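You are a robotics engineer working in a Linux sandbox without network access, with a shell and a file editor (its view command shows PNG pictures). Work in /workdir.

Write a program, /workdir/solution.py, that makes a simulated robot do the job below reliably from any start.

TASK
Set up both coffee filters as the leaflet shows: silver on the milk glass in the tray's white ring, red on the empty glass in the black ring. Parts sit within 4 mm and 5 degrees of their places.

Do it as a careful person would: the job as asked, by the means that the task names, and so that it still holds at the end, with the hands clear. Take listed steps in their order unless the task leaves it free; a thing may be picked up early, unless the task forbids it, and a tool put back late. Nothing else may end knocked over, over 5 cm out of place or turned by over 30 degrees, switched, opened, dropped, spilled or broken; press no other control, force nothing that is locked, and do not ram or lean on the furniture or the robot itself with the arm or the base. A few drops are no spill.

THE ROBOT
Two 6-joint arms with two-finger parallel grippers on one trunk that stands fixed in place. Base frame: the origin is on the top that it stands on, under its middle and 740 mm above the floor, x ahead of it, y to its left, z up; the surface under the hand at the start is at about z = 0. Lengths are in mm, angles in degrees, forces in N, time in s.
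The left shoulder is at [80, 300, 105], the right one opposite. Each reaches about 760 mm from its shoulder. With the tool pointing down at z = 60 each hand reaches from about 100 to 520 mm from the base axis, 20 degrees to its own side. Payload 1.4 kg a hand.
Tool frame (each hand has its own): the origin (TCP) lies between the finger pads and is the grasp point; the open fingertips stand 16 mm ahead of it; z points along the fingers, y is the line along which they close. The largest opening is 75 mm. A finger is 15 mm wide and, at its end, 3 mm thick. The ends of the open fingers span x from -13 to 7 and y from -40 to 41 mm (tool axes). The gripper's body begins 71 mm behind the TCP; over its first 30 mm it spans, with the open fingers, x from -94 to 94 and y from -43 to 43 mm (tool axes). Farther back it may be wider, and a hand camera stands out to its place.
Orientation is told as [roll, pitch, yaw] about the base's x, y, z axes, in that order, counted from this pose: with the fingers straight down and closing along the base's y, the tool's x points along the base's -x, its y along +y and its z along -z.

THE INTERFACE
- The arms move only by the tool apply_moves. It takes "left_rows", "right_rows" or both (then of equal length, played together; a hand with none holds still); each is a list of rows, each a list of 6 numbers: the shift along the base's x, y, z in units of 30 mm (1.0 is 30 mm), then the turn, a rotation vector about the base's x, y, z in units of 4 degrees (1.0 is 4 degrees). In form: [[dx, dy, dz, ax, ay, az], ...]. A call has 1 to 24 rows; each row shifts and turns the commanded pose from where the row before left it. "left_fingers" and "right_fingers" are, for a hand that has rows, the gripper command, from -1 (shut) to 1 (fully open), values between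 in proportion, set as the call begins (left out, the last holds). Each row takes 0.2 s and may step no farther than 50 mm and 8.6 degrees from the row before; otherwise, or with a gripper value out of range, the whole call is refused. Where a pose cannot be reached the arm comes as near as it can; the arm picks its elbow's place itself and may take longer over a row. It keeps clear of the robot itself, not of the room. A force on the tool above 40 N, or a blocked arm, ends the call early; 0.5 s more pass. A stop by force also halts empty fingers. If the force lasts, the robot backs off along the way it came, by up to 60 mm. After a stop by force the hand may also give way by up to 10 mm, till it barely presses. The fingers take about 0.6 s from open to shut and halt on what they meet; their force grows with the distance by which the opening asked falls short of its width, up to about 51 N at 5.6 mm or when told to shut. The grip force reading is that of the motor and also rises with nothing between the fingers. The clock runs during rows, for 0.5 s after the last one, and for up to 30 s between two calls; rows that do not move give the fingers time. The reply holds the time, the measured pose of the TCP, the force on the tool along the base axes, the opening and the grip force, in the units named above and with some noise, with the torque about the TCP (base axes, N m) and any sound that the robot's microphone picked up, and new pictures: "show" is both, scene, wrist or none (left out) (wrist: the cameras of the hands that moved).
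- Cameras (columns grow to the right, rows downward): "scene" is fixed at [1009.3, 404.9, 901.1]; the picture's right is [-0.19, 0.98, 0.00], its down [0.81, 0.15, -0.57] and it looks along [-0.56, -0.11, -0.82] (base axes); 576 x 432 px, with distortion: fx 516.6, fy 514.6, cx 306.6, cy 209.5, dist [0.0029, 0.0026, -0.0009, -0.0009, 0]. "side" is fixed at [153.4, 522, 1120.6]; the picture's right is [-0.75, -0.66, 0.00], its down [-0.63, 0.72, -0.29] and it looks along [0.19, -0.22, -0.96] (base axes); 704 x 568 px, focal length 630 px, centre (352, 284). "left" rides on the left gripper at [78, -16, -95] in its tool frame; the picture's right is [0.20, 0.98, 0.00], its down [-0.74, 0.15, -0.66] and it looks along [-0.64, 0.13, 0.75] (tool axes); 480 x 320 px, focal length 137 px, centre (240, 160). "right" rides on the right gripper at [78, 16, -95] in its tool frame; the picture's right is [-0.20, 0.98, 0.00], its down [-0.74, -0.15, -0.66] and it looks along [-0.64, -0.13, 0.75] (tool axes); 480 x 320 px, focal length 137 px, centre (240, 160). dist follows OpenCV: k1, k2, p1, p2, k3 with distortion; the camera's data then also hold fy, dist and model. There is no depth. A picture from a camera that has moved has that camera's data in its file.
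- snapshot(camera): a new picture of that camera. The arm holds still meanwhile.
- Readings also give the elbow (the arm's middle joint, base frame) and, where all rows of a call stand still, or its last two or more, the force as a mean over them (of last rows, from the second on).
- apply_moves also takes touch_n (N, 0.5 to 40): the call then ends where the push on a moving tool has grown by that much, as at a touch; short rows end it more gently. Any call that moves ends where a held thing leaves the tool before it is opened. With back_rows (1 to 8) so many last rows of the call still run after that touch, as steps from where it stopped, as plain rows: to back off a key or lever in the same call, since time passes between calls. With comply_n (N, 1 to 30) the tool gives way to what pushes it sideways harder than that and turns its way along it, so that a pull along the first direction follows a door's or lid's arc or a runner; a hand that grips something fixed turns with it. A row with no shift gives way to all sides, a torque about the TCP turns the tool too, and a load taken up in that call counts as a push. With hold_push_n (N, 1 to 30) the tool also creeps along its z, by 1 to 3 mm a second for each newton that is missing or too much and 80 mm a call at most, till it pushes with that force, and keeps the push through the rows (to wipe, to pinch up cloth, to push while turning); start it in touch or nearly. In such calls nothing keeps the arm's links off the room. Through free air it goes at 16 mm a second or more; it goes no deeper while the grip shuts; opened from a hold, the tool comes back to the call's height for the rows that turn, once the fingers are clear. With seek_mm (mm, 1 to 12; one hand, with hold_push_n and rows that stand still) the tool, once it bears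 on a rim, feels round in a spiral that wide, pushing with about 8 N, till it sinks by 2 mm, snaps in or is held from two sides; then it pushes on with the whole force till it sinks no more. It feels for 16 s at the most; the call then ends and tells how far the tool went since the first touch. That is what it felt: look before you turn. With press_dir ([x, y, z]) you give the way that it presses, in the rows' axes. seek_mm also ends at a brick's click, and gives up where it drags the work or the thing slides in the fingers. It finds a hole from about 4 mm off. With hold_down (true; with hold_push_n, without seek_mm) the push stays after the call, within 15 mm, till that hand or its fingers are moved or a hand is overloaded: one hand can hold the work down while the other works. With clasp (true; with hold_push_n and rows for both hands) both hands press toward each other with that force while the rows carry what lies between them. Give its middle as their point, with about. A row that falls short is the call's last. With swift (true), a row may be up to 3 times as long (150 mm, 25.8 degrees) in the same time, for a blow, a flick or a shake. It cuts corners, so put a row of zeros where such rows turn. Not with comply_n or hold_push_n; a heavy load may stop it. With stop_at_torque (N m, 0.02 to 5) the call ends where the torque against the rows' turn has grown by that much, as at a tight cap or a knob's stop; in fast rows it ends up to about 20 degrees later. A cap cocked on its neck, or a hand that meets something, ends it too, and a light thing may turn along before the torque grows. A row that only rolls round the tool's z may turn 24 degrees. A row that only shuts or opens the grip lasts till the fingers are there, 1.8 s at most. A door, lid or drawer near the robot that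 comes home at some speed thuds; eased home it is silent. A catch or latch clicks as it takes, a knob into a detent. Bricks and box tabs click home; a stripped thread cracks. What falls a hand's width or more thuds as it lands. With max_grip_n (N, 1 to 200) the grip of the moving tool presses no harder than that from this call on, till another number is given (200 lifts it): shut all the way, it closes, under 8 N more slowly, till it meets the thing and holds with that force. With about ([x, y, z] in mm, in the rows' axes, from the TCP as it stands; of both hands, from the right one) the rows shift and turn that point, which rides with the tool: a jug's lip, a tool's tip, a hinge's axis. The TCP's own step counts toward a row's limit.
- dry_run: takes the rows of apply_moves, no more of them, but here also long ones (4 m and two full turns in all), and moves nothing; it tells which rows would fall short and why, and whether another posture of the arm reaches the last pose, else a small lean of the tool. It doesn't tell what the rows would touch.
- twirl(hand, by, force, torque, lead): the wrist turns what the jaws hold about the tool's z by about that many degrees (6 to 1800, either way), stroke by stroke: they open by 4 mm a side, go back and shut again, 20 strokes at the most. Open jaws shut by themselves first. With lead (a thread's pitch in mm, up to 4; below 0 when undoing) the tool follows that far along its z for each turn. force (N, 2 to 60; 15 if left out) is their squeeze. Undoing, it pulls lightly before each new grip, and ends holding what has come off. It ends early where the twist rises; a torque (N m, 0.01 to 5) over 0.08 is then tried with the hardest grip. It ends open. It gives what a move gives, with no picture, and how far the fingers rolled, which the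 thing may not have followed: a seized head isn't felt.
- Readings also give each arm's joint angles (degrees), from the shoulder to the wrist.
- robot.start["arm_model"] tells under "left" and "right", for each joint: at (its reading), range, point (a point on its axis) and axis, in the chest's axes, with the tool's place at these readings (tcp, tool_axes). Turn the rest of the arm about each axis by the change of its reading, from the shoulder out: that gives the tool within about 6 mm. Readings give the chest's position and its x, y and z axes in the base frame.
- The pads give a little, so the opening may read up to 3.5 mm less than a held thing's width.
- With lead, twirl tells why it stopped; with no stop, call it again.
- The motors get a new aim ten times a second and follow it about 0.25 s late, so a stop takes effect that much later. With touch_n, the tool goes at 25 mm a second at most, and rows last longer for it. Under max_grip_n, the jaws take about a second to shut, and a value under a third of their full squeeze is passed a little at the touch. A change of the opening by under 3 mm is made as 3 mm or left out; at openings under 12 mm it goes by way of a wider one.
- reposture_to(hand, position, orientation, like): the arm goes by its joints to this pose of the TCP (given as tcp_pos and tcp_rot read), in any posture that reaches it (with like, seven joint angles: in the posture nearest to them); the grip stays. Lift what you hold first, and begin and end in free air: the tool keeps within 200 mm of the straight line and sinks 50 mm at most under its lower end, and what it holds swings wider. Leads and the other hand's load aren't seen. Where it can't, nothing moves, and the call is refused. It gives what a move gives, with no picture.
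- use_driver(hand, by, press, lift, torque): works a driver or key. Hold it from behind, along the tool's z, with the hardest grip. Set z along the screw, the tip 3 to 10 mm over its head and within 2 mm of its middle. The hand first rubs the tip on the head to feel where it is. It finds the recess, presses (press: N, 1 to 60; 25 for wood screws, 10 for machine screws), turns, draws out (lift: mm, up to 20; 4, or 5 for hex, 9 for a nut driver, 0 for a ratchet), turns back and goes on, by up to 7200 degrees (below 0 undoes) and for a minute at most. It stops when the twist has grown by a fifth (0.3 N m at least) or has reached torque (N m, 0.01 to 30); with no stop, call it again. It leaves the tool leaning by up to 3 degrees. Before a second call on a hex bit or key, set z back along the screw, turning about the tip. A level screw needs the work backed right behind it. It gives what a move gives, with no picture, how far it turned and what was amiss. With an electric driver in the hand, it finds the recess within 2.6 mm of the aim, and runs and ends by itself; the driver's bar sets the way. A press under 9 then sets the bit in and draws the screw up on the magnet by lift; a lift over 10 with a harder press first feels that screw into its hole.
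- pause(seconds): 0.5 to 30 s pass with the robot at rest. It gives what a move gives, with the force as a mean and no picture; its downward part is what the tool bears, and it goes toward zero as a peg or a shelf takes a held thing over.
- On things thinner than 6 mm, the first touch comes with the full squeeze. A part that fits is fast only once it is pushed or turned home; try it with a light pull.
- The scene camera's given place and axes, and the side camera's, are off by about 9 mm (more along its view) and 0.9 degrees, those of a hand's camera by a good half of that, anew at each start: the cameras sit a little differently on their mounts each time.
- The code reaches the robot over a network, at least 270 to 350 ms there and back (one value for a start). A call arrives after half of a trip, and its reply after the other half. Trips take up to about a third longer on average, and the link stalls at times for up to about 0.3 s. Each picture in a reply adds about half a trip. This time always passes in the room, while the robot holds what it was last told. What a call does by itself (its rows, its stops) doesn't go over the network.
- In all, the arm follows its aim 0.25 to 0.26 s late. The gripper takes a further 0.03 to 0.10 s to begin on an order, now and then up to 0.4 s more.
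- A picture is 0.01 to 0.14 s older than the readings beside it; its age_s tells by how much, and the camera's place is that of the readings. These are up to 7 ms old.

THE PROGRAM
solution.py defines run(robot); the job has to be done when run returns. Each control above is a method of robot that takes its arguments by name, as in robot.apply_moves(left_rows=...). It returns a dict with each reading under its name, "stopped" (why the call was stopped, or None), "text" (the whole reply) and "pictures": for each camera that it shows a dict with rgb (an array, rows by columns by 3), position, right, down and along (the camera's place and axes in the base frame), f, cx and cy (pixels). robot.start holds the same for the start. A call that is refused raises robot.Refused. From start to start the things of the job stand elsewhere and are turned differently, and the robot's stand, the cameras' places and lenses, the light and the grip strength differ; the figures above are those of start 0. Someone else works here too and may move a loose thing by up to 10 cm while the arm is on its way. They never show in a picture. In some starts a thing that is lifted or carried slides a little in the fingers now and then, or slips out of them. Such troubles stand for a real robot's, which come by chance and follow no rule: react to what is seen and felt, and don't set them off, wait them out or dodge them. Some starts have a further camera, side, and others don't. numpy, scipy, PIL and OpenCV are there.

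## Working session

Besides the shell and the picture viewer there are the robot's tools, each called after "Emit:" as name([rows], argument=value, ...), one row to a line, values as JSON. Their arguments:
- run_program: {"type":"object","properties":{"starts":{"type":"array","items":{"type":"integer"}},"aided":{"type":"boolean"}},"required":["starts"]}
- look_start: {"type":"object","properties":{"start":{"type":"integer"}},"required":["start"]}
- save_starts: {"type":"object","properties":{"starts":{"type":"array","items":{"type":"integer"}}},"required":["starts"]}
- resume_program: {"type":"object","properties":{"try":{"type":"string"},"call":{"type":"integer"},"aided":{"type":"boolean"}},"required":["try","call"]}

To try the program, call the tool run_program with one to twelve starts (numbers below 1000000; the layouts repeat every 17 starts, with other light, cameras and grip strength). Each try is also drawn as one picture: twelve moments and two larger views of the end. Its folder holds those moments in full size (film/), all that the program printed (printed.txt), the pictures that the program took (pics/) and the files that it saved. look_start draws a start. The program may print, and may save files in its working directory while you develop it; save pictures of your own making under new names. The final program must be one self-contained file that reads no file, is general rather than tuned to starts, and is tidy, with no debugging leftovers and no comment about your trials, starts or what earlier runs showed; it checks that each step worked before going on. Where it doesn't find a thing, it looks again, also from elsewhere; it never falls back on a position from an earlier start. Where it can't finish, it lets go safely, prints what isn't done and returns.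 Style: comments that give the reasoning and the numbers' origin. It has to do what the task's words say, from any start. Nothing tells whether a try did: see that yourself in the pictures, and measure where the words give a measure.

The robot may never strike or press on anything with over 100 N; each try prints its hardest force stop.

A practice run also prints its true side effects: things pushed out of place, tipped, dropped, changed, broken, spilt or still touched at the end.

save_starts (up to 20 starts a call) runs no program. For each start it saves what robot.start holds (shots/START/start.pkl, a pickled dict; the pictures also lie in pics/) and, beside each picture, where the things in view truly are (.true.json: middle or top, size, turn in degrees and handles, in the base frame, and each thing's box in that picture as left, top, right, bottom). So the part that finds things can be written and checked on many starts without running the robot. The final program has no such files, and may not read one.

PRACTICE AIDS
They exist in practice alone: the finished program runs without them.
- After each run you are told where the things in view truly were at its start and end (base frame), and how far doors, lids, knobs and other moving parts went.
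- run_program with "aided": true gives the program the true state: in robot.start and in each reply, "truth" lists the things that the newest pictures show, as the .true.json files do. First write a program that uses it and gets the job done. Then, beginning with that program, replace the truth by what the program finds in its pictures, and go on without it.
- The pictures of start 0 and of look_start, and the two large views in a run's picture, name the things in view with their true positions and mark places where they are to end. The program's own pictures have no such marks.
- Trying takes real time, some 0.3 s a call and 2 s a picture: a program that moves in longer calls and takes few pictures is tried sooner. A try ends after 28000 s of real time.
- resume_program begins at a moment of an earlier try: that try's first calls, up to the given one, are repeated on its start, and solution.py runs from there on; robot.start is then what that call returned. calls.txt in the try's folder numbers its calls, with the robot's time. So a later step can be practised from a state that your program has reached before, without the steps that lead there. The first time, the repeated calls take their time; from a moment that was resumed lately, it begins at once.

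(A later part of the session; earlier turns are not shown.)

```bash
cd /workdir && cat src/b_see.py
```

```text
# ---------------------------------------------------------------------------------------
# The parts.  All are bodies of revolution; points are (radius, height above the underside),
# measured in close pictures.
# ---------------------------------------------------------------------------------------
NEAR, FAR, ALL = 1, -1, 0


class Shape:
    """section: the solid's cross-section; circles: the edges that show, with the half that
    does; walls: mantles that give a straight outline; spots: where which colour lies, as
    (colour, radius, height, angle to either side of the camera's direction).  A clear part
    hides none of its own edges."""

    def __init__(self, section, circles, walls, spots, clear=False):
        self.section, self.circles, self.walls, self.spots = np.array(section, float), circles, walls, spots
        self.radius, self.height = self.section.max(0)
        self.middle = np.mean([z for _, z, _ in circles])
        solid = np.zeros((400, 240), np.uint8)                       # cells of 0.25 mm
        if not clear:
            cv2.fillPoly(solid, [np.int32(self.section * 64)], 1, shift=4)
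        self.solid = cv2.erode(solid, np.ones((3, 3), np.uint8))

    def hides(self, points, eye):
        """Whether the part lies between these points and the eye (in its own frame)."""
        steps = points[:, None] + unit(eye - points)[:, None] * np.arange(1.0, 100)[:, None]
        r, z = norm(steps[..., :2]) * 4, steps[..., 2] * 4
        return self.solid[np.int32(np.clip(z, 0, 399)), np.int32(np.clip(r, 0, 239))].any(1)

    def outline(self, eye, count, sunk=None):
        """Points and tangents of the edges that show from the eye, with the part sunk so far
        into another."""
        facing, away = np.arctan2(eye[1], eye[0]), norm(eye[:2])
        points, tangents = [], []
        for r, z, half in self.circles:
            n = count if r > 15 else count // 3          # a knob's circle is a third as long
            a = (np.arange(n) + 0.5) * 2 * np.pi / n
            a = facing + a[half * (np.cos(a) * away - r) >= 0]
            points.append(np.c_[r * np.cos(a), r * np.sin(a), z + 0 * a])
            tangents.append(np.c_[-np.sin(a), np.cos(a), 0 * a])
        for r0, z0, r1, z1 in self.walls:
            slope = (r1 - r0) / (z1 - z0)
            graze = (r0 + slope * (eye[2] - z0)) / away
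            n = max(2, int((z1 - z0) * count / 200))
            z = z0 + (np.arange(n) + 0.5) * (z1 - z0) / n
            for a in facing + np.arccos(graze) * np.array([1, -1]) if abs(graze) < 1 else ():
                out = np.array([np.cos(a), np.sin(a), 0])
                points.append(np.outer(r0 + slope * (z - z0), out) + np.outer(z, UP))
                tangents.append(np.tile(slope * out + UP, (n, 1)))
        points, tangents = np.vstack(points), np.vstack(tangents)
        shown = ~self.hides(points, eye) & (points[:, 2] >= (sunk or 0))
        return points[shown], tangents[shown]


def circle(radius, height, angles):
    angles = np.radians(angles)
    return np.c_[radius * np.cos(angles), radius * np.sin(angles), height + 0 * angles]


def glass(filling):
    milk = [(23.2, 28, ALL)] if filling == 'milk' else []
    return Shape([(0, 0), (24.1, 0), (29, 82), (0, 82)],
                 [(29, 82, ALL), (26.2, 82, ALL), (28.4, 73, NEAR), (28.7, 77, NEAR), (24.1, 0, NEAR)] + milk,
                 [(24.1, 0, 29, 82)], [(filling, 10, 28, 150), ('band', 28.5, 75, 50), ('table', 35, 0, 90)], True)


def ring(colour):
    return Shape([(28.6, 0), (32, 0), (32, 10), (28.6, 10)],
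                 [(32, 0, ALL), (32, 10, ALL), (28.6, 10, ALL), (28.6, 0, ALL)], [],
                 [(colour, 30.3, 9, 160), ('wood', 43, 0, 110), ('wood', 0, 2, 0)])


def filter_parts(colour, paint, wall):
    saucer = Shape([(0, 0), (24, 0), (24, 7), (42, 7), (42, 9), (29.4, 9), (29.4, 18), (27.8, 18), (27.8, 8), (0, 8)],
                   [(42, 7, NEAR), (42, 9, FAR), (29.4, 9, ALL), (29.4, 18, ALL), (27.8, 18, ALL), (27.8, 8, ALL)],
                   [(29.4, 9, 29.4, 18)], [(paint, 36, 9, 120), (paint, 10, 14, 150), ('table', 52, 0, 110)])
    chamber = Shape([(0, 0), (24.6, 0), (25, 52), (23.8, 52), (23.8, 16.4), (0, 16.4)],
                    [(24.6, 0, ALL), (25.9, 52, FAR), (23.8, 52, ALL), (23.8, 16.4, ALL)],
                    [(24.7, 0, 25, 52)], [(wall, 25, 24, 50), ('dark', 10, 52, 150), ('table', 35, 0, 90)])
    tamper = Shape([(0, 0), (22.7, 0), (22.7, 2), (2.9, 2), (2.9, 25), (5.9, 25), (5.9, 38), (0, 38)],
                   [(22.7, 0, NEAR), (22.7, 2, FAR), (5.4, 38, FAR)], [(2.9, 2, 2.9, 25), (5.9, 25, 5.9, 38)],
                   [(paint, 15, 2, 140), (wall, 0, 32, 0), ('table', 31, 0, 120)])
    lid = Shape([(0, 0), (22, 0), (22, 7), (28.4, 7), (28.4, 8.3), (6.9, 13), (6.9, 31), (0, 31)],
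                [(28.4, 7.5, NEAR), (28.4, 8.3, FAR), (5.9, 13, NEAR), (5.9, 31, FAR)], [(6.9, 13, 6.9, 31)],
                [(paint, 21, 10, 120), ('black', 0, 25, 0), ('table', 38, 0, 110)])
    return {f'{colour} {kind}': shape for kind, shape in
            (('saucer', saucer), ('chamber', chamber), ('tamper', tamper), ('lid', lid))}


PARTS = {'milk glass': glass('milk'), 'empty glass': glass('clear'),
         **filter_parts('silver', 'pale', 'steel'), **filter_parts('red', 'red', 'red')}
RINGS = {'white ring': ring('white'), 'black ring': ring('black')}
SHAPES = {**PARTS, **RINGS}
TRAY_FLOOR = 9.0                        # above the table

# Colours are told from that of the table top, which takes out each camera's cast and gain:
# ranges of log(red / green), log(blue / green) and log(green), less the table's.
COLOURS = {'table': [(-9, 0.15), (-0.15, 9), (-9, 9)], 'red': [(0.9, 9), (-9, 9), (-9, 9)],
           'pale': [(0.27, 0.65), (-0.18, 9), (-0.4, 9)], 'steel': [(0.15, 0.75), (-0.3, 9), (-9, 9)],
           'dark': [(0.28, 9), (-9, 9), (-9, -0.3)], 'black': [(0.2, 0.85), (-0.22, 9), (-9, -0.4)],
           'white': [(0.25, 0.6), (-0.15, 9), (0, 9)], 'wood': [(0.5, 1.0), (-9, -0.16), (-9, 9)],
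           'milk': [(0.27, 0.6), (-0.25, -0.08), (0, 9)], 'band': [(-9, 0.35), (-9, -0.1), (-9, -0.1)],
           'clear': [(0.12, 0.5), (-0.09, 9), (-0.3, 0.3)], 'paper': [(0.35, 0.65), (-0.16, 9), (0.05, 9)]}


def likeness(tint, colour):
    """1 within the colour's ranges, fading out beyond them over about the pictures' grain."""
    low, high = np.float32(COLOURS[colour]).T
    beyond = np.maximum(np.maximum(low - tint, tint - high), 0) / np.float32([0.08, 0.05, 0.15])
    return np.exp(-0.5 * (beyond ** 2).sum(-1))


@lru_cache(None)
def template(name, elevation, sunk):
    """Outline and spots as seen from 250 mm along +x, so many degrees above the table.  Colours
    are needed only to tell the parts apart while they stand on the table (sunk is None)."""
    shape = SHAPES[name]
    eye = turn(1, -elevation) @ [250, 0, 0] + shape.middle * UP
    spots = [(colour, circle(r, z, np.linspace(-spread, spread, 6 if r else 1)))
             for colour, r, z, spread in (shape.spots if sunk is None else [])]
    return *shape.outline(eye, 24, sunk), spots


def finger_corners(width):
    """Corners of both fingers in tool axes: wedges, straight on the camera's side."""
    corners = np.array([[7, 0, 16], [-5, 0, 16], [7, 3, 16], [-5, 3, 16], [7, 6, -2], [-41, 0, -20],
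                        [-80, 0, -45], [-98, 0, -55], [-98, 20, -55], [7, 26, -42], [7, 26, -66], [7, 0, -66]])
    return [(corners + [0, width / 2, 0]) * [1, sign, 1] for sign in (1, -1)]


def skin(held):
    """Points on the outside of a held part, in tool axes."""
    points = np.vstack([circle(r, z, np.arange(0, 360, 22.5)) for r, z in SHAPES[held.name].section if r > 20])
    return held.place + points @ frame_about(held.axis).T


def box_corners(x, y, z):
    return np.array([[a, b, c] for a in x for b in y for c in z], float)


def sample(image, pixels, how=cv2.INTER_LINEAR):
    """Values of an image at an (n, m, 2) array of pixels; 0 outside it."""
    pixels = np.float32(np.clip(pixels, -9, 9999))
    return np.concatenate([cv2.remap(image, pixels[i:i + 30000], None, how) for i in range(0, len(pixels), 30000)])


def raw_tint(rgb):
    """Colours as logarithms; the 6 grey levels that are added keep the grain of dark pixels small."""
    log = np.log(cv2.GaussianBlur(np.float32(rgb), (0, 0), 0.6) + 6)
    return np.dstack([log[..., 0] - log[..., 1], log[..., 2] - log[..., 1], log[..., 1]])


class View:
    """One picture of a hand camera, with the means to find the parts in it."""

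    def __init__(self, arm, picture):
        self.arm, self.q, self.slack, self.width = arm, arm.q, arm.slack, arm.width
        self.f, self.centre = picture['f'], np.array([picture['cx'], picture['cy']]) - 0.5
        self.rgb, self.kept = picture['rgb'], {}
        self.place()

    def place(self, held=None):
        """Takes up the arm's newest calibration, and marks where the hand and its load are in the way."""
        self.eye, self.lens = self.arm.camera(self.q, self.slack)
        self.tcp, self.axes = self.arm.tool(self.q, self.slack)
        self.open = np.ones(self.rgb.shape[:2], np.float32)
        body = [box_corners((-98, 7), (-44, 44), (-56, -70)), box_corners((-75, -12), (-46, 46), (-60, -140))]
        for corners in finger_corners(self.width) + body + ([skin(held)] if held else []):
            self.cover(self.tcp + corners @ self.axes.T)
        return self

    def cover(self, points):
        """Leaves out the pixels of a convex body, and 3 more all round."""
        points = points[(points - self.eye) @ self.lens[2] > 5]
        if len(points) > 2:
            hull = cv2.convexHull(np.int32(np.clip(self.pixels(points), -5000, 5000) * 16))
            cv2.fillConvexPoly(self.open, hull, 0, shift=4)
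            cv2.polylines(self.open, [hull], True, 0, 6, shift=4)

    def table_tint(self):
        """The table is the least red thing in the half of the picture that looks down, and
        fills more than a third of it."""
        tint = raw_tint(self.rgb)[:len(self.rgb) // 2].reshape(-1, 3)
        return np.median(tint[tint[:, 0] < np.percentile(tint[:, 0], 35)], axis=0)

    def develop(self, table):
        """Colours relative to the table, and each pixel's edge direction as a doubled angle."""
        own = self.table_tint()
        if abs(own[0] - table[0]) < 0.08:
            table = np.r_[table[:2], own[2]]                 # exposure differs between pictures
        self.tint = raw_tint(self.rgb) - np.float32(table)
        self.image = cv2.GaussianBlur(np.float32(self.rgb), (0, 0), 0.6) * np.float32(150 / np.exp(table[2]))
        smooth = cv2.GaussianBlur(self.image, (0, 0), 0.6)
        gx, gy = (cv2.Sobel(smooth, -1, i, 1 - i, scale=1 / 8) for i in (1, 0))
        xx, yy, xy = (gx * gx).sum(2), (gy * gy).sum(2), (gx * gy).sum(2)
        # The smoothest 30 % of a picture show only its grain; an edge is 2.5 times as steep.
        self.grain = max(3.0, 2.5 * np.sqrt(np.percentile(xx + yy, 30)))
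        self.edges = np.dstack([xx - yy, 2 * xy]) / np.float32(xx + yy + self.grain ** 2)[..., None]
        return self

    def moved_since(self, earlier, held):
        """Whether the edges on a held part, which rides with the camera, have moved by a pixel."""
        on_part = self.place().open - self.place(held).open
        pattern = (earlier.edges * on_part[..., None])[8:-8, 8:-8]
        match = cv2.matchTemplate(self.edges, pattern, cv2.TM_CCORR)
        log('   match', np.array(np.unravel_index(match.argmax(), match.shape)) - 8, match.max() / match[8, 8], match[8, 8] / (pattern ** 2).sum())  # DEV
        return match.max() > 1.1 * match[8, 8]       # a pixel's shift costs about a tenth of the match

    def pixels(self, points):
        seen = (points - self.eye) @ self.lens.T
        return seen[..., :2] / np.maximum(seen[..., 2:], 1) * self.f + self.centre

    def ground(self, pixels, height=0.0):
        """Where the rays of these pixels meet a level plane (far away if they do not)."""
        rays = np.c_[(pixels - self.centre) / self.f, np.ones(len(pixels))] @ self.lens
        return self.eye + rays * ((height - self.eye[2]) / np.minimum(rays[:, 2], -1e-3))[:, None]

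    def shows(self, points):
        return sample(self.open, self.pixels(points)[:, None])[:, 0] > 0.5

    def across(self, points, tangents):
        """Pixels of outline points, and the outline's normals there."""
        pixels = self.pixels(points)
        return pixels, unit(self.pixels(points + 0.5 * tangents) - pixels)[..., ::-1] * [-1, 1]

    def agreement(self, pixels, normals):
        """How well the picture's edges follow outlines (0 to 1), and what share is in view.
        With less than 40 % in view an outline cannot get the full score."""
        edges, seen = sample(self.edges, pixels), sample(self.open, pixels)
        x, y = normals[..., 0], normals[..., 1]
        total = (seen * (edges[..., 0] * (x * x - y * y) + edges[..., 1] * 2 * x * y)).sum(1)
        return total / np.maximum(seen.sum(1), 0.4 * seen.shape[1]), seen.mean(1)

    def scores(self, name, places, sunk=None):
        """How much the picture looks like this part upright at each place, and the share in view."""
        to_eye = self.eye - places - SHAPES[name].middle * UP
        elevations = np.int32(np.degrees(np.arcsin(unit(to_eye)[:, 2])) // 6 * 6 + 3)
        scores, shares = np.zeros((2, len(places)))
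        for elevation in np.unique(elevations):
            points, tangents, spots = template(name, int(elevation), sunk)
            chosen = np.flatnonzero(elevations == elevation)
            facing = np.swapaxes(turn(2, bearing(to_eye[chosen])), 1, 2)
            colours = np.ones(len(chosen))
            for colour, spot in spots:
                pixels = self.pixels(places[chosen, None] + spot @ facing)
                seen = sample(self.open, pixels)
                match = (seen * likeness(sample(self.tint, pixels), colour)).sum(1)
                # A spot out of view counts for 0.8, and one of the wrong colour for 0.2.
                colours *= np.sqrt(np.maximum((match + 0.1) / (seen.sum(1) + 0.15), 0.04))
            if len(places) > 1000:                    # in a wide search colour sifts first
                chosen, facing, colours = (a[colours > 0.3] for a in (chosen, facing, colours))
            if len(chosen):
                edges, shares[chosen] = self.agreement(*self.across(places[chosen, None] + points @ facing,
                                                                    tangents @ facing))
                scores[chosen] = np.maximum(edges, 0) * colours
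        return scores, shares

    def best_near(self, name, place, reach, sunk=None):
        """The best place within reach of a guess, on a grid of about a pixel."""
        step = max(norm(place - self.eye) / self.f, reach / 25)
        steps = np.arange(-np.ceil(reach / step), np.ceil(reach / step) + 1) * step
        sight = place + SHAPES[name].middle * UP - self.eye
        if norm(sight) < 200 and abs(unit(sight)[2]) < 0.3:          # seen from the side, height tells most
            places = place + box_corners(steps, [0], 2 * steps) @ turn(2, bearing(sight) + 90).T
        else:
            places = place + box_corners(steps, steps, [0])
        scores, shares = self.scores(name, places, sunk)
        best = np.argmax(scores * np.minimum(shares + 0.4, 1))
        return places[best], scores[best], shares[best]

    def best_pose(self, name, middle, axis, sunk, shifts, leans, pivot):
        """The fit of a part that may have shifted by any of the shifts and, about the pivot,
        turned by any of the leans (rotation vectors).  A smaller change is preferred a little."""
        shape, frame = SHAPES[name], frame_about(axis)
        points, tangents = shape.outline((self.eye - middle) @ frame + shape.middle * UP, 36, sunk)
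        points, tangents = middle - pivot + (points - shape.middle * UP) @ frame.T, tangents @ frame.T
        turns, merits = Rotation.from_rotvec(leans, degrees=True).as_matrix(), []
        for turned in turns:
            pixels, normals = self.across(pivot + points @ turned.T + shifts[:, None], tangents @ turned.T)
            merits.append(self.agreement(pixels, normals)[0])
        merits = np.array(merits) - 0.004 * (norm(leans)[:, None] + norm(shifts))    # per degree and mm
        i, j = np.unravel_index(np.argmax(merits), merits.shape)
        middle, axis = pivot + turns[i] @ (middle - pivot) + shifts[j], turns[i] @ axis
        return self.fit(name, middle - shape.middle * axis, axis, sunk, lean=4, shift=4)

    def guesses(self, name, count=3):
        """The likeliest places for a part on all the table in view, up to 750 mm away, where the
        smallest part is still 8 pixels wide.  Areas without edges are skipped."""
        rows, columns = self.open.shape
        pixels = box_corners(np.arange(0, columns, 2), np.arange(0, rows, 2), [0])[:, :2]
        middle = SHAPES[name].middle
        places = self.ground(pixels, middle + (TRAY_FLOOR if name in RINGS else 0))
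        busy = cv2.blur(norm(self.edges), (25, 25))[::2, ::2].T.ravel() > 0.12
        places = places[busy & (norm(places - self.eye) < 750) & self.shows(places)] - middle * UP
        scores, shares = self.scores(name, places)
        scores, found = scores * np.minimum(shares + 0.2, 1), []
        while len(found) < count and len(places) and scores.max() > 0.12:
            place = places[np.argmax(scores)]
            scores[norm(places - place) < 50] = 0
            found.append(self.best_near(name, place, 6))
        return found

    def guessed(self, name):
        """The guesses, searched for once and then kept by their pixels as calibration improves."""
        middle = SHAPES[name].middle * UP
        if name not in self.kept:
            self.kept[name] = [(self.pixels(place + middle), (place + middle)[2], score, share)
                               for place, score, share in self.guesses(name)]
        return [(self.ground(pixel[None], height)[0] - middle, score, share)
                for pixel, height, score, share in self.kept[name]]

    def nearest_edges(self, pixels, normals, reach):
        """Distance along each normal to the edge nearby, and whether there is one.  Among plain
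        edges (25 grey levels a pixel) the nearest wins; a parabola places it between the samples."""
        steps = np.arange(-reach - 0.5, reach + 0.6, 0.25)
        values = sample(self.image, pixels[:, None] + normals[:, None] * steps[:, None], cv2.INTER_LANCZOS4)
        slope, steps = norm(values[:, 2:] - values[:, :-2]) * 2, steps[1:-1]
        left, mid, right = slope[:, :-2], slope[:, 1:-1], slope[:, 2:]
        merit = ((mid > left) & (mid >= right)) * np.minimum(mid, 25) * np.exp(-1.4 * (steps[1:-1] / reach) ** 2)
        left, mid, right = (a[np.arange(len(a)), merit.argmax(1)] for a in (left, mid, right))
        shift = steps[1 + merit.argmax(1)] + 0.125 * (left - right) / np.minimum(left - 2 * mid + right, -1e-6)
        return shift, (merit.max(1) > 0) & (mid > self.grain)

    def fit(self, name, place, axis=UP, sunk=None, lean=1.5, shift=15.0, reaches=(2.0, 1.5, 1.0, 1.0)):
        """Fits a part's outline to the edges, from a guess that is good to about a pixel.

        lean and shift are how far the axis and the place may be from the guess.  The result
        has the spread of the part's middle, which is widest along the line of sight."""
        shape = SHAPES[name]
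        first = frame = frame_about(axis)
        start = middle = place + shape.middle * axis
        change, prior = np.zeros(5), np.array([shift] * 3 + [lean] * 2) ** -2.0
        count = int(np.clip(9000 / norm(middle - self.eye), 24, 72))
        for reach in reaches:
            points, tangents = shape.outline((self.eye - middle) @ frame + shape.middle * UP, count, sunk)
            arms = (points - shape.middle * UP) @ frame.T
            pixels, normals = self.across(middle + arms, tangents @ frame.T)
            seen = sample(cv2.erode(self.open, None, borderValue=0, iterations=2), pixels[:, None])[:, 0] > 0.5
            misses, found = self.nearest_edges(pixels, normals, reach)
            depth = np.maximum((middle + arms - self.eye) @ self.lens[2], 1)
            pull = np.c_[normals * self.f, -(normals * (pixels - self.centre)).sum(1)] @ self.lens / depth[:, None]
            slopes = np.c_[pull, np.radians(np.cross(arms, pull) @ first[:, :2])]
            step = np.zeros(5)
            for _ in range(4):                       # edges are good to half a pixel, some are strays
                weights = seen * found / 0.5 ** 2 / (1 + ((misses - slopes @ step) / (0.4 * reach)) ** 2)
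                information = slopes.T @ (slopes * weights[:, None]) + np.diag(prior)
                step = np.linalg.solve(information, slopes.T @ (weights * misses) - prior * change)
            change += step
            middle, frame = start + change[:3], first @ twist(np.r_[change[3:], 0])
        quality, share = self.agreement(pixels[None], normals[None])
        return SimpleNamespace(name=name, view=self, middle=middle, axis=frame[:, 2],
                               place=middle - shape.middle * frame[:, 2], quality=quality[0], share=share[0],
                               spread=np.linalg.inv(information)[:3, :3])


def frame_about(axis):
    """Axes whose z is the given one."""
    across = unit(np.cross(axis, np.eye(3)[np.argmin(np.abs(axis))]))
    return np.c_[across, np.cross(axis, across), axis]
```

```bash
cd /workdir && cat src/c_map.py src/d_room.py
```

```text
# ---------------------------------------------------------------------------------------
# The map: where the things are, fitted together with the arms' errors.
# ---------------------------------------------------------------------------------------
class Mark:
    """A thing at rest in one place.  Each sighting of it also calibrates the arm that saw it."""

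    def __init__(self, name, place, level, seat=None, sunk=None):
        self.name, self.shape, self.place = name, SHAPES[name], np.array(place, float)
        self.level, self.seat, self.sunk = level, seat, sunk     # how high it rests, in what, and how deep
        self.sightings = []
        self.checked = self.amiss = False        # measured from several sides; found to sit badly

    def add(self, fit):
        view = fit.view
        seen = view.lens @ (fit.middle - view.eye)
        # Beyond the edge noise: 0.3 px across, the arm's 0.3 mm, and 2.5 % in a depth told by size.
        spread = (view.lens @ fit.spread @ view.lens.T + np.outer(seen, seen) * 0.025 ** 2
                  + np.eye(3) * (0.3 ** 2 + (0.3 * norm(seen) / view.f) ** 2))
        self.sightings.append((view.arm, view.q, view.slack, seen, np.linalg.inv(np.linalg.cholesky(spread))))

    @property
    def middle(self):
        return self.place + self.shape.middle * UP


def fused(fits, middle, spreads):
    """The best estimate of a part's middle from close fits and from where it is expected, give or
    take these spreads along x, y and z.  Close up, size tells the depth to about 1.2 %."""
    information, pull = np.diag(np.power(spreads, -2.0)), np.zeros(3)
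    for fit in fits:
        sight = fit.middle - fit.view.eye
        depth = 0.05 if fit.name.endswith('tamper') else 0.012       # its bevel may pass for its edge
        weight = np.linalg.inv(fit.spread + np.outer(sight, sight) * depth ** 2 + 0.15 ** 2 * np.eye(3))
        information, pull = information + weight, pull + weight @ (fit.middle - middle)
    return middle + np.linalg.solve(information, pull)


def adjust(arms, marks, tolerances=(2.5, 2.5)):
    """Least squares over the arms' errors and the marks' places; sightings that miss by more
    than the tolerance (in their own spreads) count less and less."""
    marks, size = [mark for mark in marks if mark.sightings], len(USUAL)
    first = size * len(arms)
    for tolerance in tolerances:
        information = np.diag(np.r_[np.tile(SPREAD ** -2.0, len(arms)), np.tile([1e-6, 1e-6, 0.5 ** -2], len(marks))])
        pull = -information @ np.concatenate([arm.errors - USUAL for arm in arms]
                                             + [(mark.place[2] - mark.level) * UP for mark in marks])
        for a, arm in enumerate(arms):
            rows = [(m, mark.middle, *sighting[1:])
                    for m, mark in enumerate(marks) for sighting in mark.sightings if sighting[0] is arm]
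            if not rows:
                continue
            index, middles, q, slack, seen, scale = (np.array(column) for column in zip(*rows))
            trials = arm.errors + np.vstack([np.zeros(size), 1e-3 * np.eye(size)])
            eyes, lenses = arm.camera(q, slack, trials[:, None])
            misses = apply(scale, apply(lenses, middles - eyes) - seen)
            slopes = np.zeros((len(rows), 3, len(pull)))
            slopes[:, :, a * size:(a + 1) * size] = np.moveaxis(misses[1:] - misses[0], 0, -1) / 1e-3
            for row, m in enumerate(index):
                slopes[row, :, first + 3 * m:first + 3 * m + 3] = scale[row] @ lenses[0, row]
            weights = np.repeat(1 / (1 + (norm(misses[0]) / tolerance) ** 2), 3)
            slopes = slopes.reshape(-1, len(pull))
            information += slopes.T @ (slopes * weights[:, None])
            pull -= slopes.T @ (weights * misses[0].ravel())
        step = np.linalg.solve(information, pull)
        for a, arm in enumerate(arms):
            arm.errors = arm.errors + step[a * size:(a + 1) * size]
        for mark, move in zip(marks, step[first:].reshape(-1, 3)):
            mark.place = mark.place + move


def level_of(name):
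    return TRAY_FLOOR if name in RINGS else 0.0


def first_calibration(arms, views):
    """Each thing is there only once, so its surest guesses in different pictures belong together,
    although arms that are degrees off put them up to 100 mm apart.  The tolerance is then drawn
    in step by step, which sheds the wrong guesses."""
    marks = []
    for name in SHAPES:
        sure = [(view, place, score) for view in views for place, score, share in view.guessed(name)[:1]
                if score > 0.55 and share > 0.7]
        if sure:
            centre = max((place for _, place, _ in sure),
                         key=lambda c: sum(score ** 3 for _, place, score in sure if norm(place - c) < 60))
            marks.append(Mark(name, centre, level_of(name)))
            for view, place, _ in sure:
                if norm(place - centre) < 100:
                    marks[-1].add(view.fit(name, place, lean=4, shift=30, reaches=(3, 2, 1.5, 1)))
    adjust(arms, marks, (60, 30, 15, 8, 4, 2.5, 2.5))


def evidence(views, name, place):
    """The three best pictures' say on a guess: a stain or a mirror image fits from one side only."""
    middle = (place + SHAPES[name].middle * UP)[None]
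    found = [view.best_near(name, place, 2 + norm(place - view.eye) / 70) for view in views
             if norm(place - view.eye) < 800 and view.shows(middle)[0]]
    found = sorted(((score * min(1, share + 0.2), place) for place, score, share in found), key=lambda f: -f[0])[:3]
    weights = [weight * score for weight, (score, _) in zip((0.45, 0.33, 0.22), found)]
    if sum(weights) == 0:
        return 0, place
    return sum(weights), np.average([place for _, place in found], axis=0, weights=weights)


def has_room(name, place, marks):
    """Two things cannot stand in one place; 8 mm allow for the errors of both marks."""
    return all(norm((place - mark.place)[:2]) > SHAPES[name].radius + mark.shape.radius - 8 for mark in marks)


def identify(views, names, taken=()):
    """Marks for those of the named things that the pictures show, surest first, one to a place.
    Even a glass, the faintest of them, scores over 0.5, so 0.4 leaves a margin."""
    options, marks = [], {}
    for name in names:
        tried = []
        guesses = [guess for view in views for guess in view.guessed(name)]
        for place, score, _ in sorted(guesses, key=lambda guess: -guess[1] * guess[2]):
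            if len(tried) < 8 and all(norm(place - other) > 15 for other in tried):
                tried.append(place)
                options.append((name, *evidence(views, name, place)))
    for name, score, place in sorted(options, key=lambda option: -option[1]):
        if name not in marks and score > 0.4 and has_room(name, place, [*marks.values(), *taken]):
            marks[name] = Mark(name, place, level_of(name))
            marks[name].score = score  # DEV
    return marks


def measure(view, mark, reach=2.0, share=0.6, least=0.4):
    """The fit of a thing if that share of it shows within reach of its mark with at least this
    score, else None.  The mark may be off by another degree (1 / 70) as seen from the camera.
    Beyond 520 mm the edges blur together; within 240 mm the outline alone counts, as a glint on
    the metal may hide its colour."""
    distance = norm(mark.place - view.eye)
    sunk = mark.sunk or (0 if distance < 240 else None)
    if distance > 520 or view.scores(mark.name, mark.place[None], sunk)[1] < share - 0.1:
        return None
    place, score, shown = view.best_near(mark.name, mark.place, reach + distance / 70, sunk)
    if score < least or shown < share:
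        log('  no', mark.name, 'score', score, 'shown', shown, 'dist', distance) if share < 0.6 else 0  # DEV
        return None
    fit = view.fit(mark.name, place, sunk=mark.sunk)
    return fit if fit.quality > least + 0.05 else None


# ---------------------------------------------------------------------------------------
# The room: what the arms must stay clear of.
# ---------------------------------------------------------------------------------------
SHUT = 8.0          # opening of an idle hand: narrow, but the fingers do not press on each other


def leaflet_points(across, up):
    """Points in the plane of the A3 leaflet (420 x 297), which leans back over a 193 mm foot."""
    return np.array([[-96 + 0.452 * u, a, 0.892 * u] for a in across for u in up])


def find_leaflet(views):
    """Middle (x, y) and the direction of its back, and the merit of that: white paper within its
    outline, none outside, and edges along it.  It stands ahead of the robot and faces it."""
    inside = leaflet_points(np.linspace(-200, 200, 7), (8, 70, 140))
    outside = np.vstack([leaflet_points((-228, 228), (10, 45, 80, 115, 150)),
                         box_corners([-114], np.linspace(-200, 200, 7), [0])])
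    foot_edge = leaflet_points(np.linspace(-200, 200, 11), [0])
    side_edges = leaflet_points((-210, 210), range(10, 290, 30))
    border = np.vstack([foot_edge, side_edges])
    along = np.array([[0, 1, 0]] * len(foot_edge) + [[0.452, 0, 0.892]] * len(side_edges))
    papers = [cv2.GaussianBlur(likeness(view.tint, 'paper'), (0, 0), 1.5) for view in views]

    def merit(poses, with_edges):
        facing, middles = np.swapaxes(turn(2, poses[:, 2]), 1, 2), (poses * [1, 1, 0])[:, None]
        sums, counts = np.zeros((2, 3, len(poses)))
        for view, paper in zip(views, papers):
            for i, points in enumerate((inside, outside)):
                pixels = view.pixels(middles + points @ facing)
                seen = sample(view.open, pixels)
                sums[i] += (seen * sample(paper, pixels)).sum(1)
                counts[i] += seen.sum(1)
            if with_edges:
                agreement, share = view.agreement(*view.across(middles + border @ facing, along @ facing))
                sums[2] += agreement * share * len(border)
                counts[2] += share * len(border)
        return [1, -1, 1] @ (sums / (counts + 20))

    poses = box_corners(np.arange(350, 900, 20), np.arange(-500, 501, 20), np.arange(-66, 67, 6))
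    best = poses[np.argmax(merit(poses, False))]
    for step in (8, 4, 2):
        poses = best + box_corners(*[np.arange(-4, 5) * step] * 3) * [1, 1, 0.25]
        merits = merit(poses, True)
        best = poses[np.argmax(merits)]
    return best, merits.max()


def find_wall(views, leaflet):
    """Normal and distance of the table's far edge, where the wall rises.  The leaflet stands
    with its back to it, so the edge lies behind the leaflet and runs about the same way."""
    lines = box_corners(leaflet[2] + np.arange(-24, 25), np.arange(60, 400, 5), [0])
    frames = np.swapaxes(turn(2, lines[:, 0]), 1, 2)
    middles = leaflet * [1, 1, 0] + frames[:, 0] * lines[:, 1:2]
    contrast = np.zeros(len(lines))
    for view in views:
        table = likeness(view.tint, 'table')
        near, far = (view.pixels(middles[:, None] + box_corners([x], np.arange(-900, 901, 40), [0]) @ frames)
                     for x in (-15, 15))
        seen = sample(view.open, near) * sample(view.open, far)
        contrast += (seen * (sample(table, near) - sample(table, far))).sum(1)
    best = np.argmax(contrast)
    return frames[best, 0], middles[best] @ frames[best, 0]


@lru_cache(None)
def hand_balls(side, width):
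    """Balls (x, y, z, radius) in tool axes that fill the fingers, the body and the camera."""
    finger = np.array([[4, 1.5, 13, 3], [-3, 1.5, 13, 3], [1, 2, 4, 6], [-2, 4, -8, 9], [-4, 9, -25, 13],
                       [-5, 13, -48, 15], [-20, 4, -7, 6], [-32, 7, -22, 10], [-55, 9, -38, 12], [-85, 9, -56, 14]])
    finger = finger + [0, width / 2, 0, 0]
    body = [[x, y, -74, 19] for x in (-80, -44, -10) for y in (-27, 0, 27)] + [[-44, 0, z, 32] for z in (-105, -135)]
    camera = [[81, -17 * side, -98, 16], [50, -11 * side, -102, 8], [20, -6 * side, -105, 8]]
    return np.vstack([finger, finger * [1, -1, 1, 1], body, camera])


def arm_balls(arm, q, width, held=None):
    """Middles and radii of balls that fill the arm, and what it holds, at any array of readings.
    Balls of 45 mm radius take in the links with their motors."""
    tcp, axes, points, directions = forward(arm.side, arm.true_joints(q))
    balls = hand_balls(arm.side, round(width))
    if held:
        balls = np.vstack([balls, np.insert(skin(held), 3, 1.0, axis=1)])
    _, shoulder, elbow, wrist, knuckle, _ = np.moveaxis(points, -2, 0)
    links = [knuckle, knuckle + 50 * arm.side * directions[..., 4, :], (shoulder + elbow) / 2]
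    links += [elbow + (wrist - elbow) * part for part in np.linspace(0, 1, 5)]
    middles = np.concatenate([tcp[..., None, :] + balls[:, :3] @ np.swapaxes(axes, -1, -2), np.stack(links, -2)], -2)
    return arm.stand(middles), np.r_[balls[:, 3], [45.0] * len(links)]


def to_cylinder(points, centre, radius, top):
    """Distance to an upright cylinder; below 0 inside it."""
    out, up = np.hypot(points[..., 0] - centre[0], points[..., 1] - centre[1]) - radius, points[..., 2] - top
    return np.hypot(np.maximum(out, 0), np.maximum(up, 0)) + np.minimum(np.maximum(out, up), 0)


class Room:
    def __init__(self):
        self.marks, self.leaflet, self.wall = {}, None, None
        self.parking = {}                    # where each arm waits while the other one works

    def distance(self, points, ignore=()):
        """From points to the nearest thing that stands on the table or behind it."""
        # The head's post stands on the origin and leans back; the arms' feet have flat plates.
        # Their radii include the distance that the robot keeps from itself.
        lean = points + np.maximum(points[..., 2:] - 60, 0) * [0.33, 0, 0]
        gaps = [to_cylinder(points, (0, 0), 52, 90), to_cylinder(lean, (0, 0), 32, 900)]
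        for side in SIDE.values():
            gaps.append(to_cylinder(points, foot(side), 62, 128))
            gaps += [to_cylinder(points, foot(side) + [0, y, 0], 48, 5) for y in (-65, 65)]
        for name, mark in self.marks.items():
            if name not in ignore and name in PARTS:
                gaps.append(to_cylinder(points, mark.place, mark.shape.radius, mark.place[2] + mark.shape.height))
        if 'tray' not in ignore and all(name in self.marks for name in RINGS):
            # The tray is 260 x 140 x 20 mm, with its rings on its long axis.
            white, black = (self.marks[name].place * [1, 1, 0] for name in RINGS)
            beyond = np.abs((points - (white + black) / 2) @ turn(2, bearing(black - white))) - [130, 70, 20]
            gaps.append(norm(np.maximum(beyond, 0)) + np.minimum(beyond.max(-1), 0))
        if self.leaflet is not None:
            # A wedge, 265 mm high; its place and that of the wall are good to 5 and 15 mm.
            x, y, z = np.moveaxis((points - self.leaflet * [1, 1, 0]) @ turn(2, self.leaflet[2]), -1, 0)
            beyond = np.stack([0.452 * z - 0.892 * (x + 96), np.abs(y) - 210, np.maximum(x - 96, z - 265)], -1)
            gaps.append(norm(np.maximum(beyond, 0)) + np.minimum(beyond.max(-1), 0) - 5)
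        if self.wall is not None:
            # A shelf stands out from the wall above the height of the wrist.
            gaps.append(self.wall[1] - 15 - points @ self.wall[0] - np.clip(points[..., 2] - 370, 0, 70))
        return np.min(gaps, axis=0)

    def clearance(self, arm, q, width, held=None, ignore=()):
        """The least gap round the arm at each of these readings, and its lowest point."""
        middles, radii = arm_balls(arm, q, width, held)
        lowest = (middles[..., 2] - radii).min(-1)
        # The upper arm rises from its own foot, so that ball is left out here.
        gaps = np.delete(self.distance(middles, ignore) - radii, -6, -1).min(-1)
        other = next(other for other in self.parking if other is not arm)
        # Of the waiting arm the large balls and two in each finger will do, with 15 mm to spare.
        for middle, radius in zip(*arm_balls(other, self.parking[other], SHUT)):
            if (radius > 14 or radius == 6) and norm(middles - middle).min() < 150:
                gaps = np.minimum(gaps, (norm(middles - middle) - radii).min(-1) - radius - 15)
        # The table's height is known best of all, so a small gap to it counts for more.
        return np.minimum(gaps, 3 * lowest + 6), lowest

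    def route(self, arm, goal, chance):
        """Joint readings to pass on the way to goal, or None: the cheapest path through random
        poses.  Gaps under 35 mm, flight under 100 mm (a glass is 82 high) and tilting the load
        cost extra.  Legs are tested, every 15 mm, only when a path needs them."""
        ends = np.array([arm.q, goal])
        tcp, axes = arm.tool(ends)
        out = tcp - foot(arm.side)
        azimuths, count = bearing(out), 240
        # Turning the tool about the vertical alone keeps what it holds upright.
        which = chance.integers(2, size=count)
        azimuth = chance.uniform(azimuths.min() - 20, azimuths.max() + 20, count)
        turned = turn(2, azimuth - azimuths[which] + chance.normal(0, 20, count)) @ axes[which]
        if not arm.held:
            turned[::3] = attitude(azimuth[::3], 25)
        radius, height = chance.uniform([170, 130], [max(400, *norm(out[:, :2])), 280], (count, 2)).T
        spots = foot(arm.side) + apply(turn(2, azimuth), np.c_[radius, 0 * radius, height])
        rises = box_corners([0, -0.06], [0], [30, 60, 100, 140])
        above = tcp[:, None] + out[:, None] * [1, 1, 0] * rises[:, :1] + rises * UP
        vias = np.vstack([arm.joints_for(spots, turned), arm.joints_for(above, axes[:, None]).reshape(-1, 6)])
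        vias = vias[in_range(vias)]
        nodes = np.vstack([ends, vias[self.clearance(arm, vias, arm.width, arm.held)[0] > 12]])
        # No leg may have under 8 mm of room, unless the way begins or ends in a tighter spot.
        least = min(8, self.clearance(arm, ends, arm.width, arm.held)[0].min() - 3)
        lengths = norm((nodes[:, None] - nodes) * [6, 6, 5, 3, 2, 1.5]) + 1          # about mm at the tool
        costs, tested = lengths + 60, np.zeros(lengths.shape, bool)                  # 60 for each halt
        for _ in range(400):
            before, path = dijkstra(costs, indices=0, return_predecessors=True)[1], [1]
            while path[0] > 0:
                path.insert(0, before[path[0]])
            legs = [leg for leg in zip(path, path[1:]) if not tested[leg]]
            if path[0] < 0 or not legs:
                return nodes[path[1:]] if path[0] == 0 else None
            for a, b in legs:
                q = np.linspace(nodes[a], nodes[b], int(lengths[a, b] / 15) + 3)
                gaps, lowest = self.clearance(arm, q, arm.width, arm.held)
                extra = (np.maximum(35 - gaps, 0) / 8) ** 2 + np.maximum(100 - lowest, 0) / 40
                if arm.held:
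                    upright = (arm.tool(q)[1] @ arm.held.axis)[:, 2]
                    extra += 200 * np.maximum(upright[[0, -1]].min() - upright, 0)
                costs[a, b] = costs[a, b] + lengths[a, b] * extra.mean() if gaps.min() > least else np.inf
                tested[a, b] = True
        return None
```

```bash
cd /workdir && cat src/f_plan.py; sed -n 280,293p src/g_job.py
```

```text
# ---------------------------------------------------------------------------------------
# Planning the grips.  The hand comes from above with the fingers closing level; as the parts
# are round, it may take a part from one side and set it down from another.
# ---------------------------------------------------------------------------------------
@dataclass
class Kind:
    pads: tuple          # the point between the pads, in tool axes, that comes to lie ...
    height: float        # ... at this height of the part,
    width: float         # where it is this wide
    opening: float       # of the fingers as they come down round it
    seat: str            # what takes it,
    level: float         # how far above the seat's underside it rests,
    depth: float         # and how far below the seat's rim
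    play: float = 0      # how far off the seat's middle it may well be aimed
    cant: float = 0      # its tilt as it goes in
    short: float = 0     # how far above its place its middle is when it is let go


# In the leaflet's order.  A saucer's collar is only 9 mm high, so the very tips take it.  The
# tamper's disc has just 1.1 mm of play, but canted it is narrower and its low edge leads it in;
# let go with that edge 4 mm above the coffee, it drops flat.
KINDS = {'glass': Kind((0, 0, 0), 70, 56, 75, 'ring', 0, 10),
         'saucer': Kind((2, 0, 14), 14.2, 59, 75, 'glass', 75, 7, play=0.4),
         'chamber': Kind((0, 0, 0), 44, 50, 72, 'saucer', 8.7, 9.3, play=1.0),
         'tamper': Kind((1, 0, 10), 34, 12, 36, 'chamber', 16.4, 32, cant=26, short=14),
         'lid': Kind((1, 0, 10), 25, 14, 36, 'chamber', 45.7, 6.5)}
FILTERS = [{'ring': f'{ring} ring', 'glass': f'{filling} glass',
            **{part: f'{colour} {part}' for part in ('saucer', 'chamber', 'tamper', 'lid')}}
           for ring, filling, colour in (('white', 'milk', 'silver'), ('black', 'empty', 'red'))]
ORDER = [parts[role] for role in KINDS for parts in FILTERS]
SWINGS = np.arange(-110, 111, 10.0)      # headings of the hand, from straight away from its foot
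FAR_OUT = 600                            # from a foot; farther out only a nearly level hand gets down
STEEP = 43                               # with more tilt the camera sees a seat too flat to aim by


def kind_of(name):
    return KINDS[name.split()[1]]


def filter_of(name):
    return next(parts for parts in FILTERS if name in parts.values())


def seat_of(name):
    return filter_of(name)[kind_of(name).seat]


def gripped(name, axes, by_tips, roll):
    """How an upright part lies in the hand that takes it with these tool axes.  The lower finger
    of a rolled hand shoves a knob toward the pads' straight edge, so it starts farther from that."""
    part, axis = kind_of(name), axes.T @ UP
    pads = np.array([part.pads[0] - roll / 9, 0, max(part.pads[2], 11 * by_tips)])
    return SimpleNamespace(name=name, axis=axis, pads=pads, place=pads - part.height * axis)


def headed(arm, place, axes):
    """These tool axes, turned about the vertical to each of the headings round a place."""
    return turn(2, bearing(place - foot(arm.side)) + SWINGS - bearing(-axes[:, 0] + axes[:, 2])) @ axes


def bare_spots(views, radius):
    """Places within the arms' reach where most pictures show bare table at this radius all round."""
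    spots = box_corners(np.arange(100, 701, 25), np.arange(-750, 751, 25), [0])
    around = spots[:, None] + circle(radius, 0, np.arange(0, 360, 45))
    table, seen = np.zeros((2, *around.shape[:2]))
    for view in views:
        pixels = view.pixels(around)
        shown = sample(view.open, pixels) * (norm(around - view.eye) < 600)
        table, seen = table + shown * likeness(sample(view.tint, pixels), 'table'), seen + shown
    return spots[(table > 0.5 * np.maximum(seen, 1)).all(1)]


class Planner:
    def __init__(self, arms, room):
        self.arms, self.room = arms, room
        self.bare = {}               # for each part, the places where the table has room for it
        self.failures = []           # arms and readings at which a grip or an entry has failed

    def best(self, arm, name, axes, held, place, depth, ignore):
        """The best heading at which the hand has the part at this place, or None.  A part comes
        straight down into a seat of that depth; on the table the hand comes in aslant."""
        axes = headed(arm, place, axes)
        tcp = place - apply(axes, held.place)
        away = (depth + 25) * UP + 0 * tcp if depth else 55 * unit(UP - axes[..., 2])
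        if depth and not name.endswith('glass'):     # from straight above, it would hide its seat
            away = away + 26 * unit((axes[..., 2] - axes[..., 0]) * [1, 1, 0])
        q = arm.joints_for(tcp + np.multiply.outer([0, 0.5, 1], away), axes)
        usable = np.flatnonzero(in_range(q).all(0))
        if not len(usable):
            return None
        q, part = q[:, usable], kind_of(name)
        opening = min(part.opening, part.width + 12) if depth else part.opening
        gaps = np.minimum(self.room.clearance(arm, q, opening, None, ignore)[0].min(0),
                          self.room.clearance(arm, q[1:], part.width, held, ignore)[0].min(0))
        # The arms are true to about 3 mm, so a gap must be wider than that, and the wider the better.
        costs = np.where(gaps > 3, 40 / np.maximum(gaps, 3), np.inf) + (SWINGS[usable] / 50) ** 2
        # A nearly straight arm lands up to 20 mm off; a folded one, or a bent wrist, steers poorly.
        elbow, wrist = q[0, :, 2], np.abs(q[0, :, 4] - 90)
        costs += (np.maximum([(48 - elbow) / 4, (elbow - 135) / 12, (wrist - 40) / 12], 0) ** 2).sum(0)
        for failed_arm, failed in self.failures:           # a second try comes from another side
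            costs += 4 * (failed_arm is arm) * (np.abs(q[0] - failed).max(1) < 12)
        i = np.argmin(costs)
        if np.isfinite(costs[i]):
            return SimpleNamespace(arm=arm, axes=axes[usable[i]], at=q[0, i], hover=q[2, i], cost=costs[i], gap=gaps[i])
        return None

    def picks(self, mark, ignore=()):
        """The ways to take a part, best first.  One near the end of the reach is taken by the
        fingertips of a nearly level hand, rolled if need be to keep the camera off the table.
        A tilt of 10 degrees is best: it shows the part well and lets the hand reach a seat."""
        rolls, found = range(0, 57, 4) if kind_of(mark.name).width < 20 else [0], []
        for arm in self.arms:
            ways = [(tilt, 0, False) for tilt in range(5, 56, 5)]
            if norm(mark.place - foot(arm.side)) > FAR_OUT:
                ways += [(tilt, roll, True) for tilt in np.arange(45, 78, 2.5) for roll in rolls]
            for tilt, roll, by_tips in ways:
                axes = attitude(0, tilt, roll * arm.side)
                held = gripped(mark.name, axes, by_tips, roll)
                pick = self.best(arm, mark.name, axes, held, mark.place, 0, [mark.name, *ignore])
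                if pick:
                    pick.mark, pick.held, pick.roll = mark, held, roll
                    pick.tilt = tilt  # DEV
                    pick.cost += abs(tilt - 10) / 8 + roll / 4 + by_tips
                    found.append(pick)
        return sorted(found, key=lambda pick: pick.cost)

    def pick(self, mark, seat, stack):
        """What to take next, and how: the wanted part, if possible so that it can go straight on to
        its seat, unless another one has to be moved first."""
        loose = [other for other in self.room.marks.values() if other.name in PARTS and not other.seat]
        # An arm stretched far out lies too low to pass over the filters, so such parts are fetched early.
        for other in loose:
            if min(norm(other.place - foot(arm.side)) for arm in self.arms) > FAR_OUT + 20:
                for pick in self.picks(other)[:1]:
                    if pick.gap > 8:
                        return pick
        picks = self.picks(mark, stack if mark.seat else ())
        for pick in picks:
            put = self.seat(pick.arm, pick.axes, pick.held, seat, stack)
            pick.cost += put.cost if put else 100        # it would have to be set down and taken anew
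        if picks:
            return min(picks, key=lambda pick: pick.cost)
        for other in sorted(loose, key=lambda other: norm(other.place - mark.place))[:4]:
            if self.picks(mark, [other.name]):
                for pick in self.picks(other):
                    return pick
        raise Setback(f'no arm can take the {mark.name}')

    def seat(self, arm, axes, held, place, stack):
        """The best way to set a part, which is upright with these tool axes, in its seat, or None."""
        part = kind_of(held.name)
        axes = axes @ turn(1, -part.cant)
        if -axes[2, 2] < np.cos(np.radians(STEEP)):
            return None
        return self.best(arm, held.name, axes, held, place + part.short * UP, part.depth, stack)

    def stage(self, arm, axes, server):
        """Where to set down what the arm holds, so that the server can take it well: 330 mm
        ahead of its foot, or up to 480 for a level hand, with room all round.  With no server
        the part goes back to where it was taken, or as near to there as it can."""
        spots, home = self.bare[arm.held.name], arm.held.home
        spots = spots[self.room.distance(spots) > home.shape.radius + 30]
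        if server:
            out, ideal = spots - foot(server.side), np.interp(-axes[2, 2], (0.3, 0.85), (480, 330))
            rank = (np.abs(norm(out) - ideal) + 3 * np.maximum(np.abs(bearing(out) + 15 * server.side) - 45, 0)
                    - 1.5 * np.minimum(self.room.distance(spots), 110))
        else:
            spots = spots if home.seat else np.vstack([spots, home.place * [1, 1, 0]])
            rank = 3 * norm(spots - home.place)
        # If the camera would touch the table first, the part must land on its edge and rock upright.
        options = []
        for cant in (0, 5, 10, 15, 20):
            for i in np.argsort(rank):
                spot = spots[i] + home.shape.radius * np.radians(cant) * UP
                if options and rank[i] / 30 + cant > min(options)[0]:
                    break
                put = self.best(arm, arm.held.name, axes @ turn(1, cant), arm.held, spot, 0, ())
                if put and self.room.distance(arm.camera(put.at)[0]) > 35:
                    options.append((rank[i] / 30 + cant + put.cost, len(options), put, spot))
        if options:
            return min(options)[2:]
        raise Setback(f'there is no room to set the {arm.held.name} down')

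    def vantages(self, arm, points, count, view, chance):
        """Poses from which the camera sees most of the points, from different sides.  Nothing is
        gained by coming closer than 140 mm or looking down more steeply than 45 degrees.  The
        view tells which part of the picture the hand takes up."""
        centre, size = points.mean(0), 600
        tcp = centre + chance.uniform([-1, -1, 0], 1, (size, 3)) * [260, 260, 180] * chance.uniform(0.2, 1, (size, 1))
        tcp[:, 2] = np.maximum(tcp[:, 2] + 35, 120)
        heading = bearing(tcp - foot(arm.side)) + chance.uniform(-75, 75, size)
        q = arm.joints_for(tcp, attitude(heading, chance.uniform(0, 50, size)))
        q = q[in_range(q) & (q[:, 2] > 42)]
        q = q[self.room.clearance(arm, q, arm.width)[0] > 20] if len(q) else q
        if not len(q):
            return []
        eyes, lenses = arm.camera(q)
        rays = points - eyes[:, None]
        seen = rays @ np.swapaxes(lenses, 1, 2)
        shown = sample(view.open, seen[..., :2] / np.maximum(seen[..., 2:], 1) * view.f + view.centre)
        steep = np.clip(-unit(rays)[..., 2], 0, 0.7)
        merits, poses = shown.mean(1) * (shown * steep / np.maximum(norm(rays), 140)).mean(1), []
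        while len(poses) < count and merits.max() > 0:
            poses.append(q[np.argmax(merits)])
            sides = unit((centre - eyes) * [1, 1, 0])
            merits = merits * np.minimum(1 - sides @ sides[np.argmax(merits)], 0.6)
        return poses

    # ----- taking and setting down -----

    def lower(self, arm, point, target, within):
        """The last few millimetres, by the shoulder alone: its error is only in height.  Returns
        how far above the target the point has stayed."""
        short = 0
        for _ in range(2):
            urge = 0.15 * np.sign(short) * np.eye(6)[1]      # the shoulder does not stir for very small steps
            self.hands.glide(arm, self.hands.line_up(arm, point, target, within) + urge, free=False)
            short = (arm.point(arm.q, point) - target)[2]
            if -3.5 < short < 1.5:                           # a little low is harmless, as the arm is soft
                break
        log('  lowered', arm.point(arm.q, point) - target)  # DEV
```

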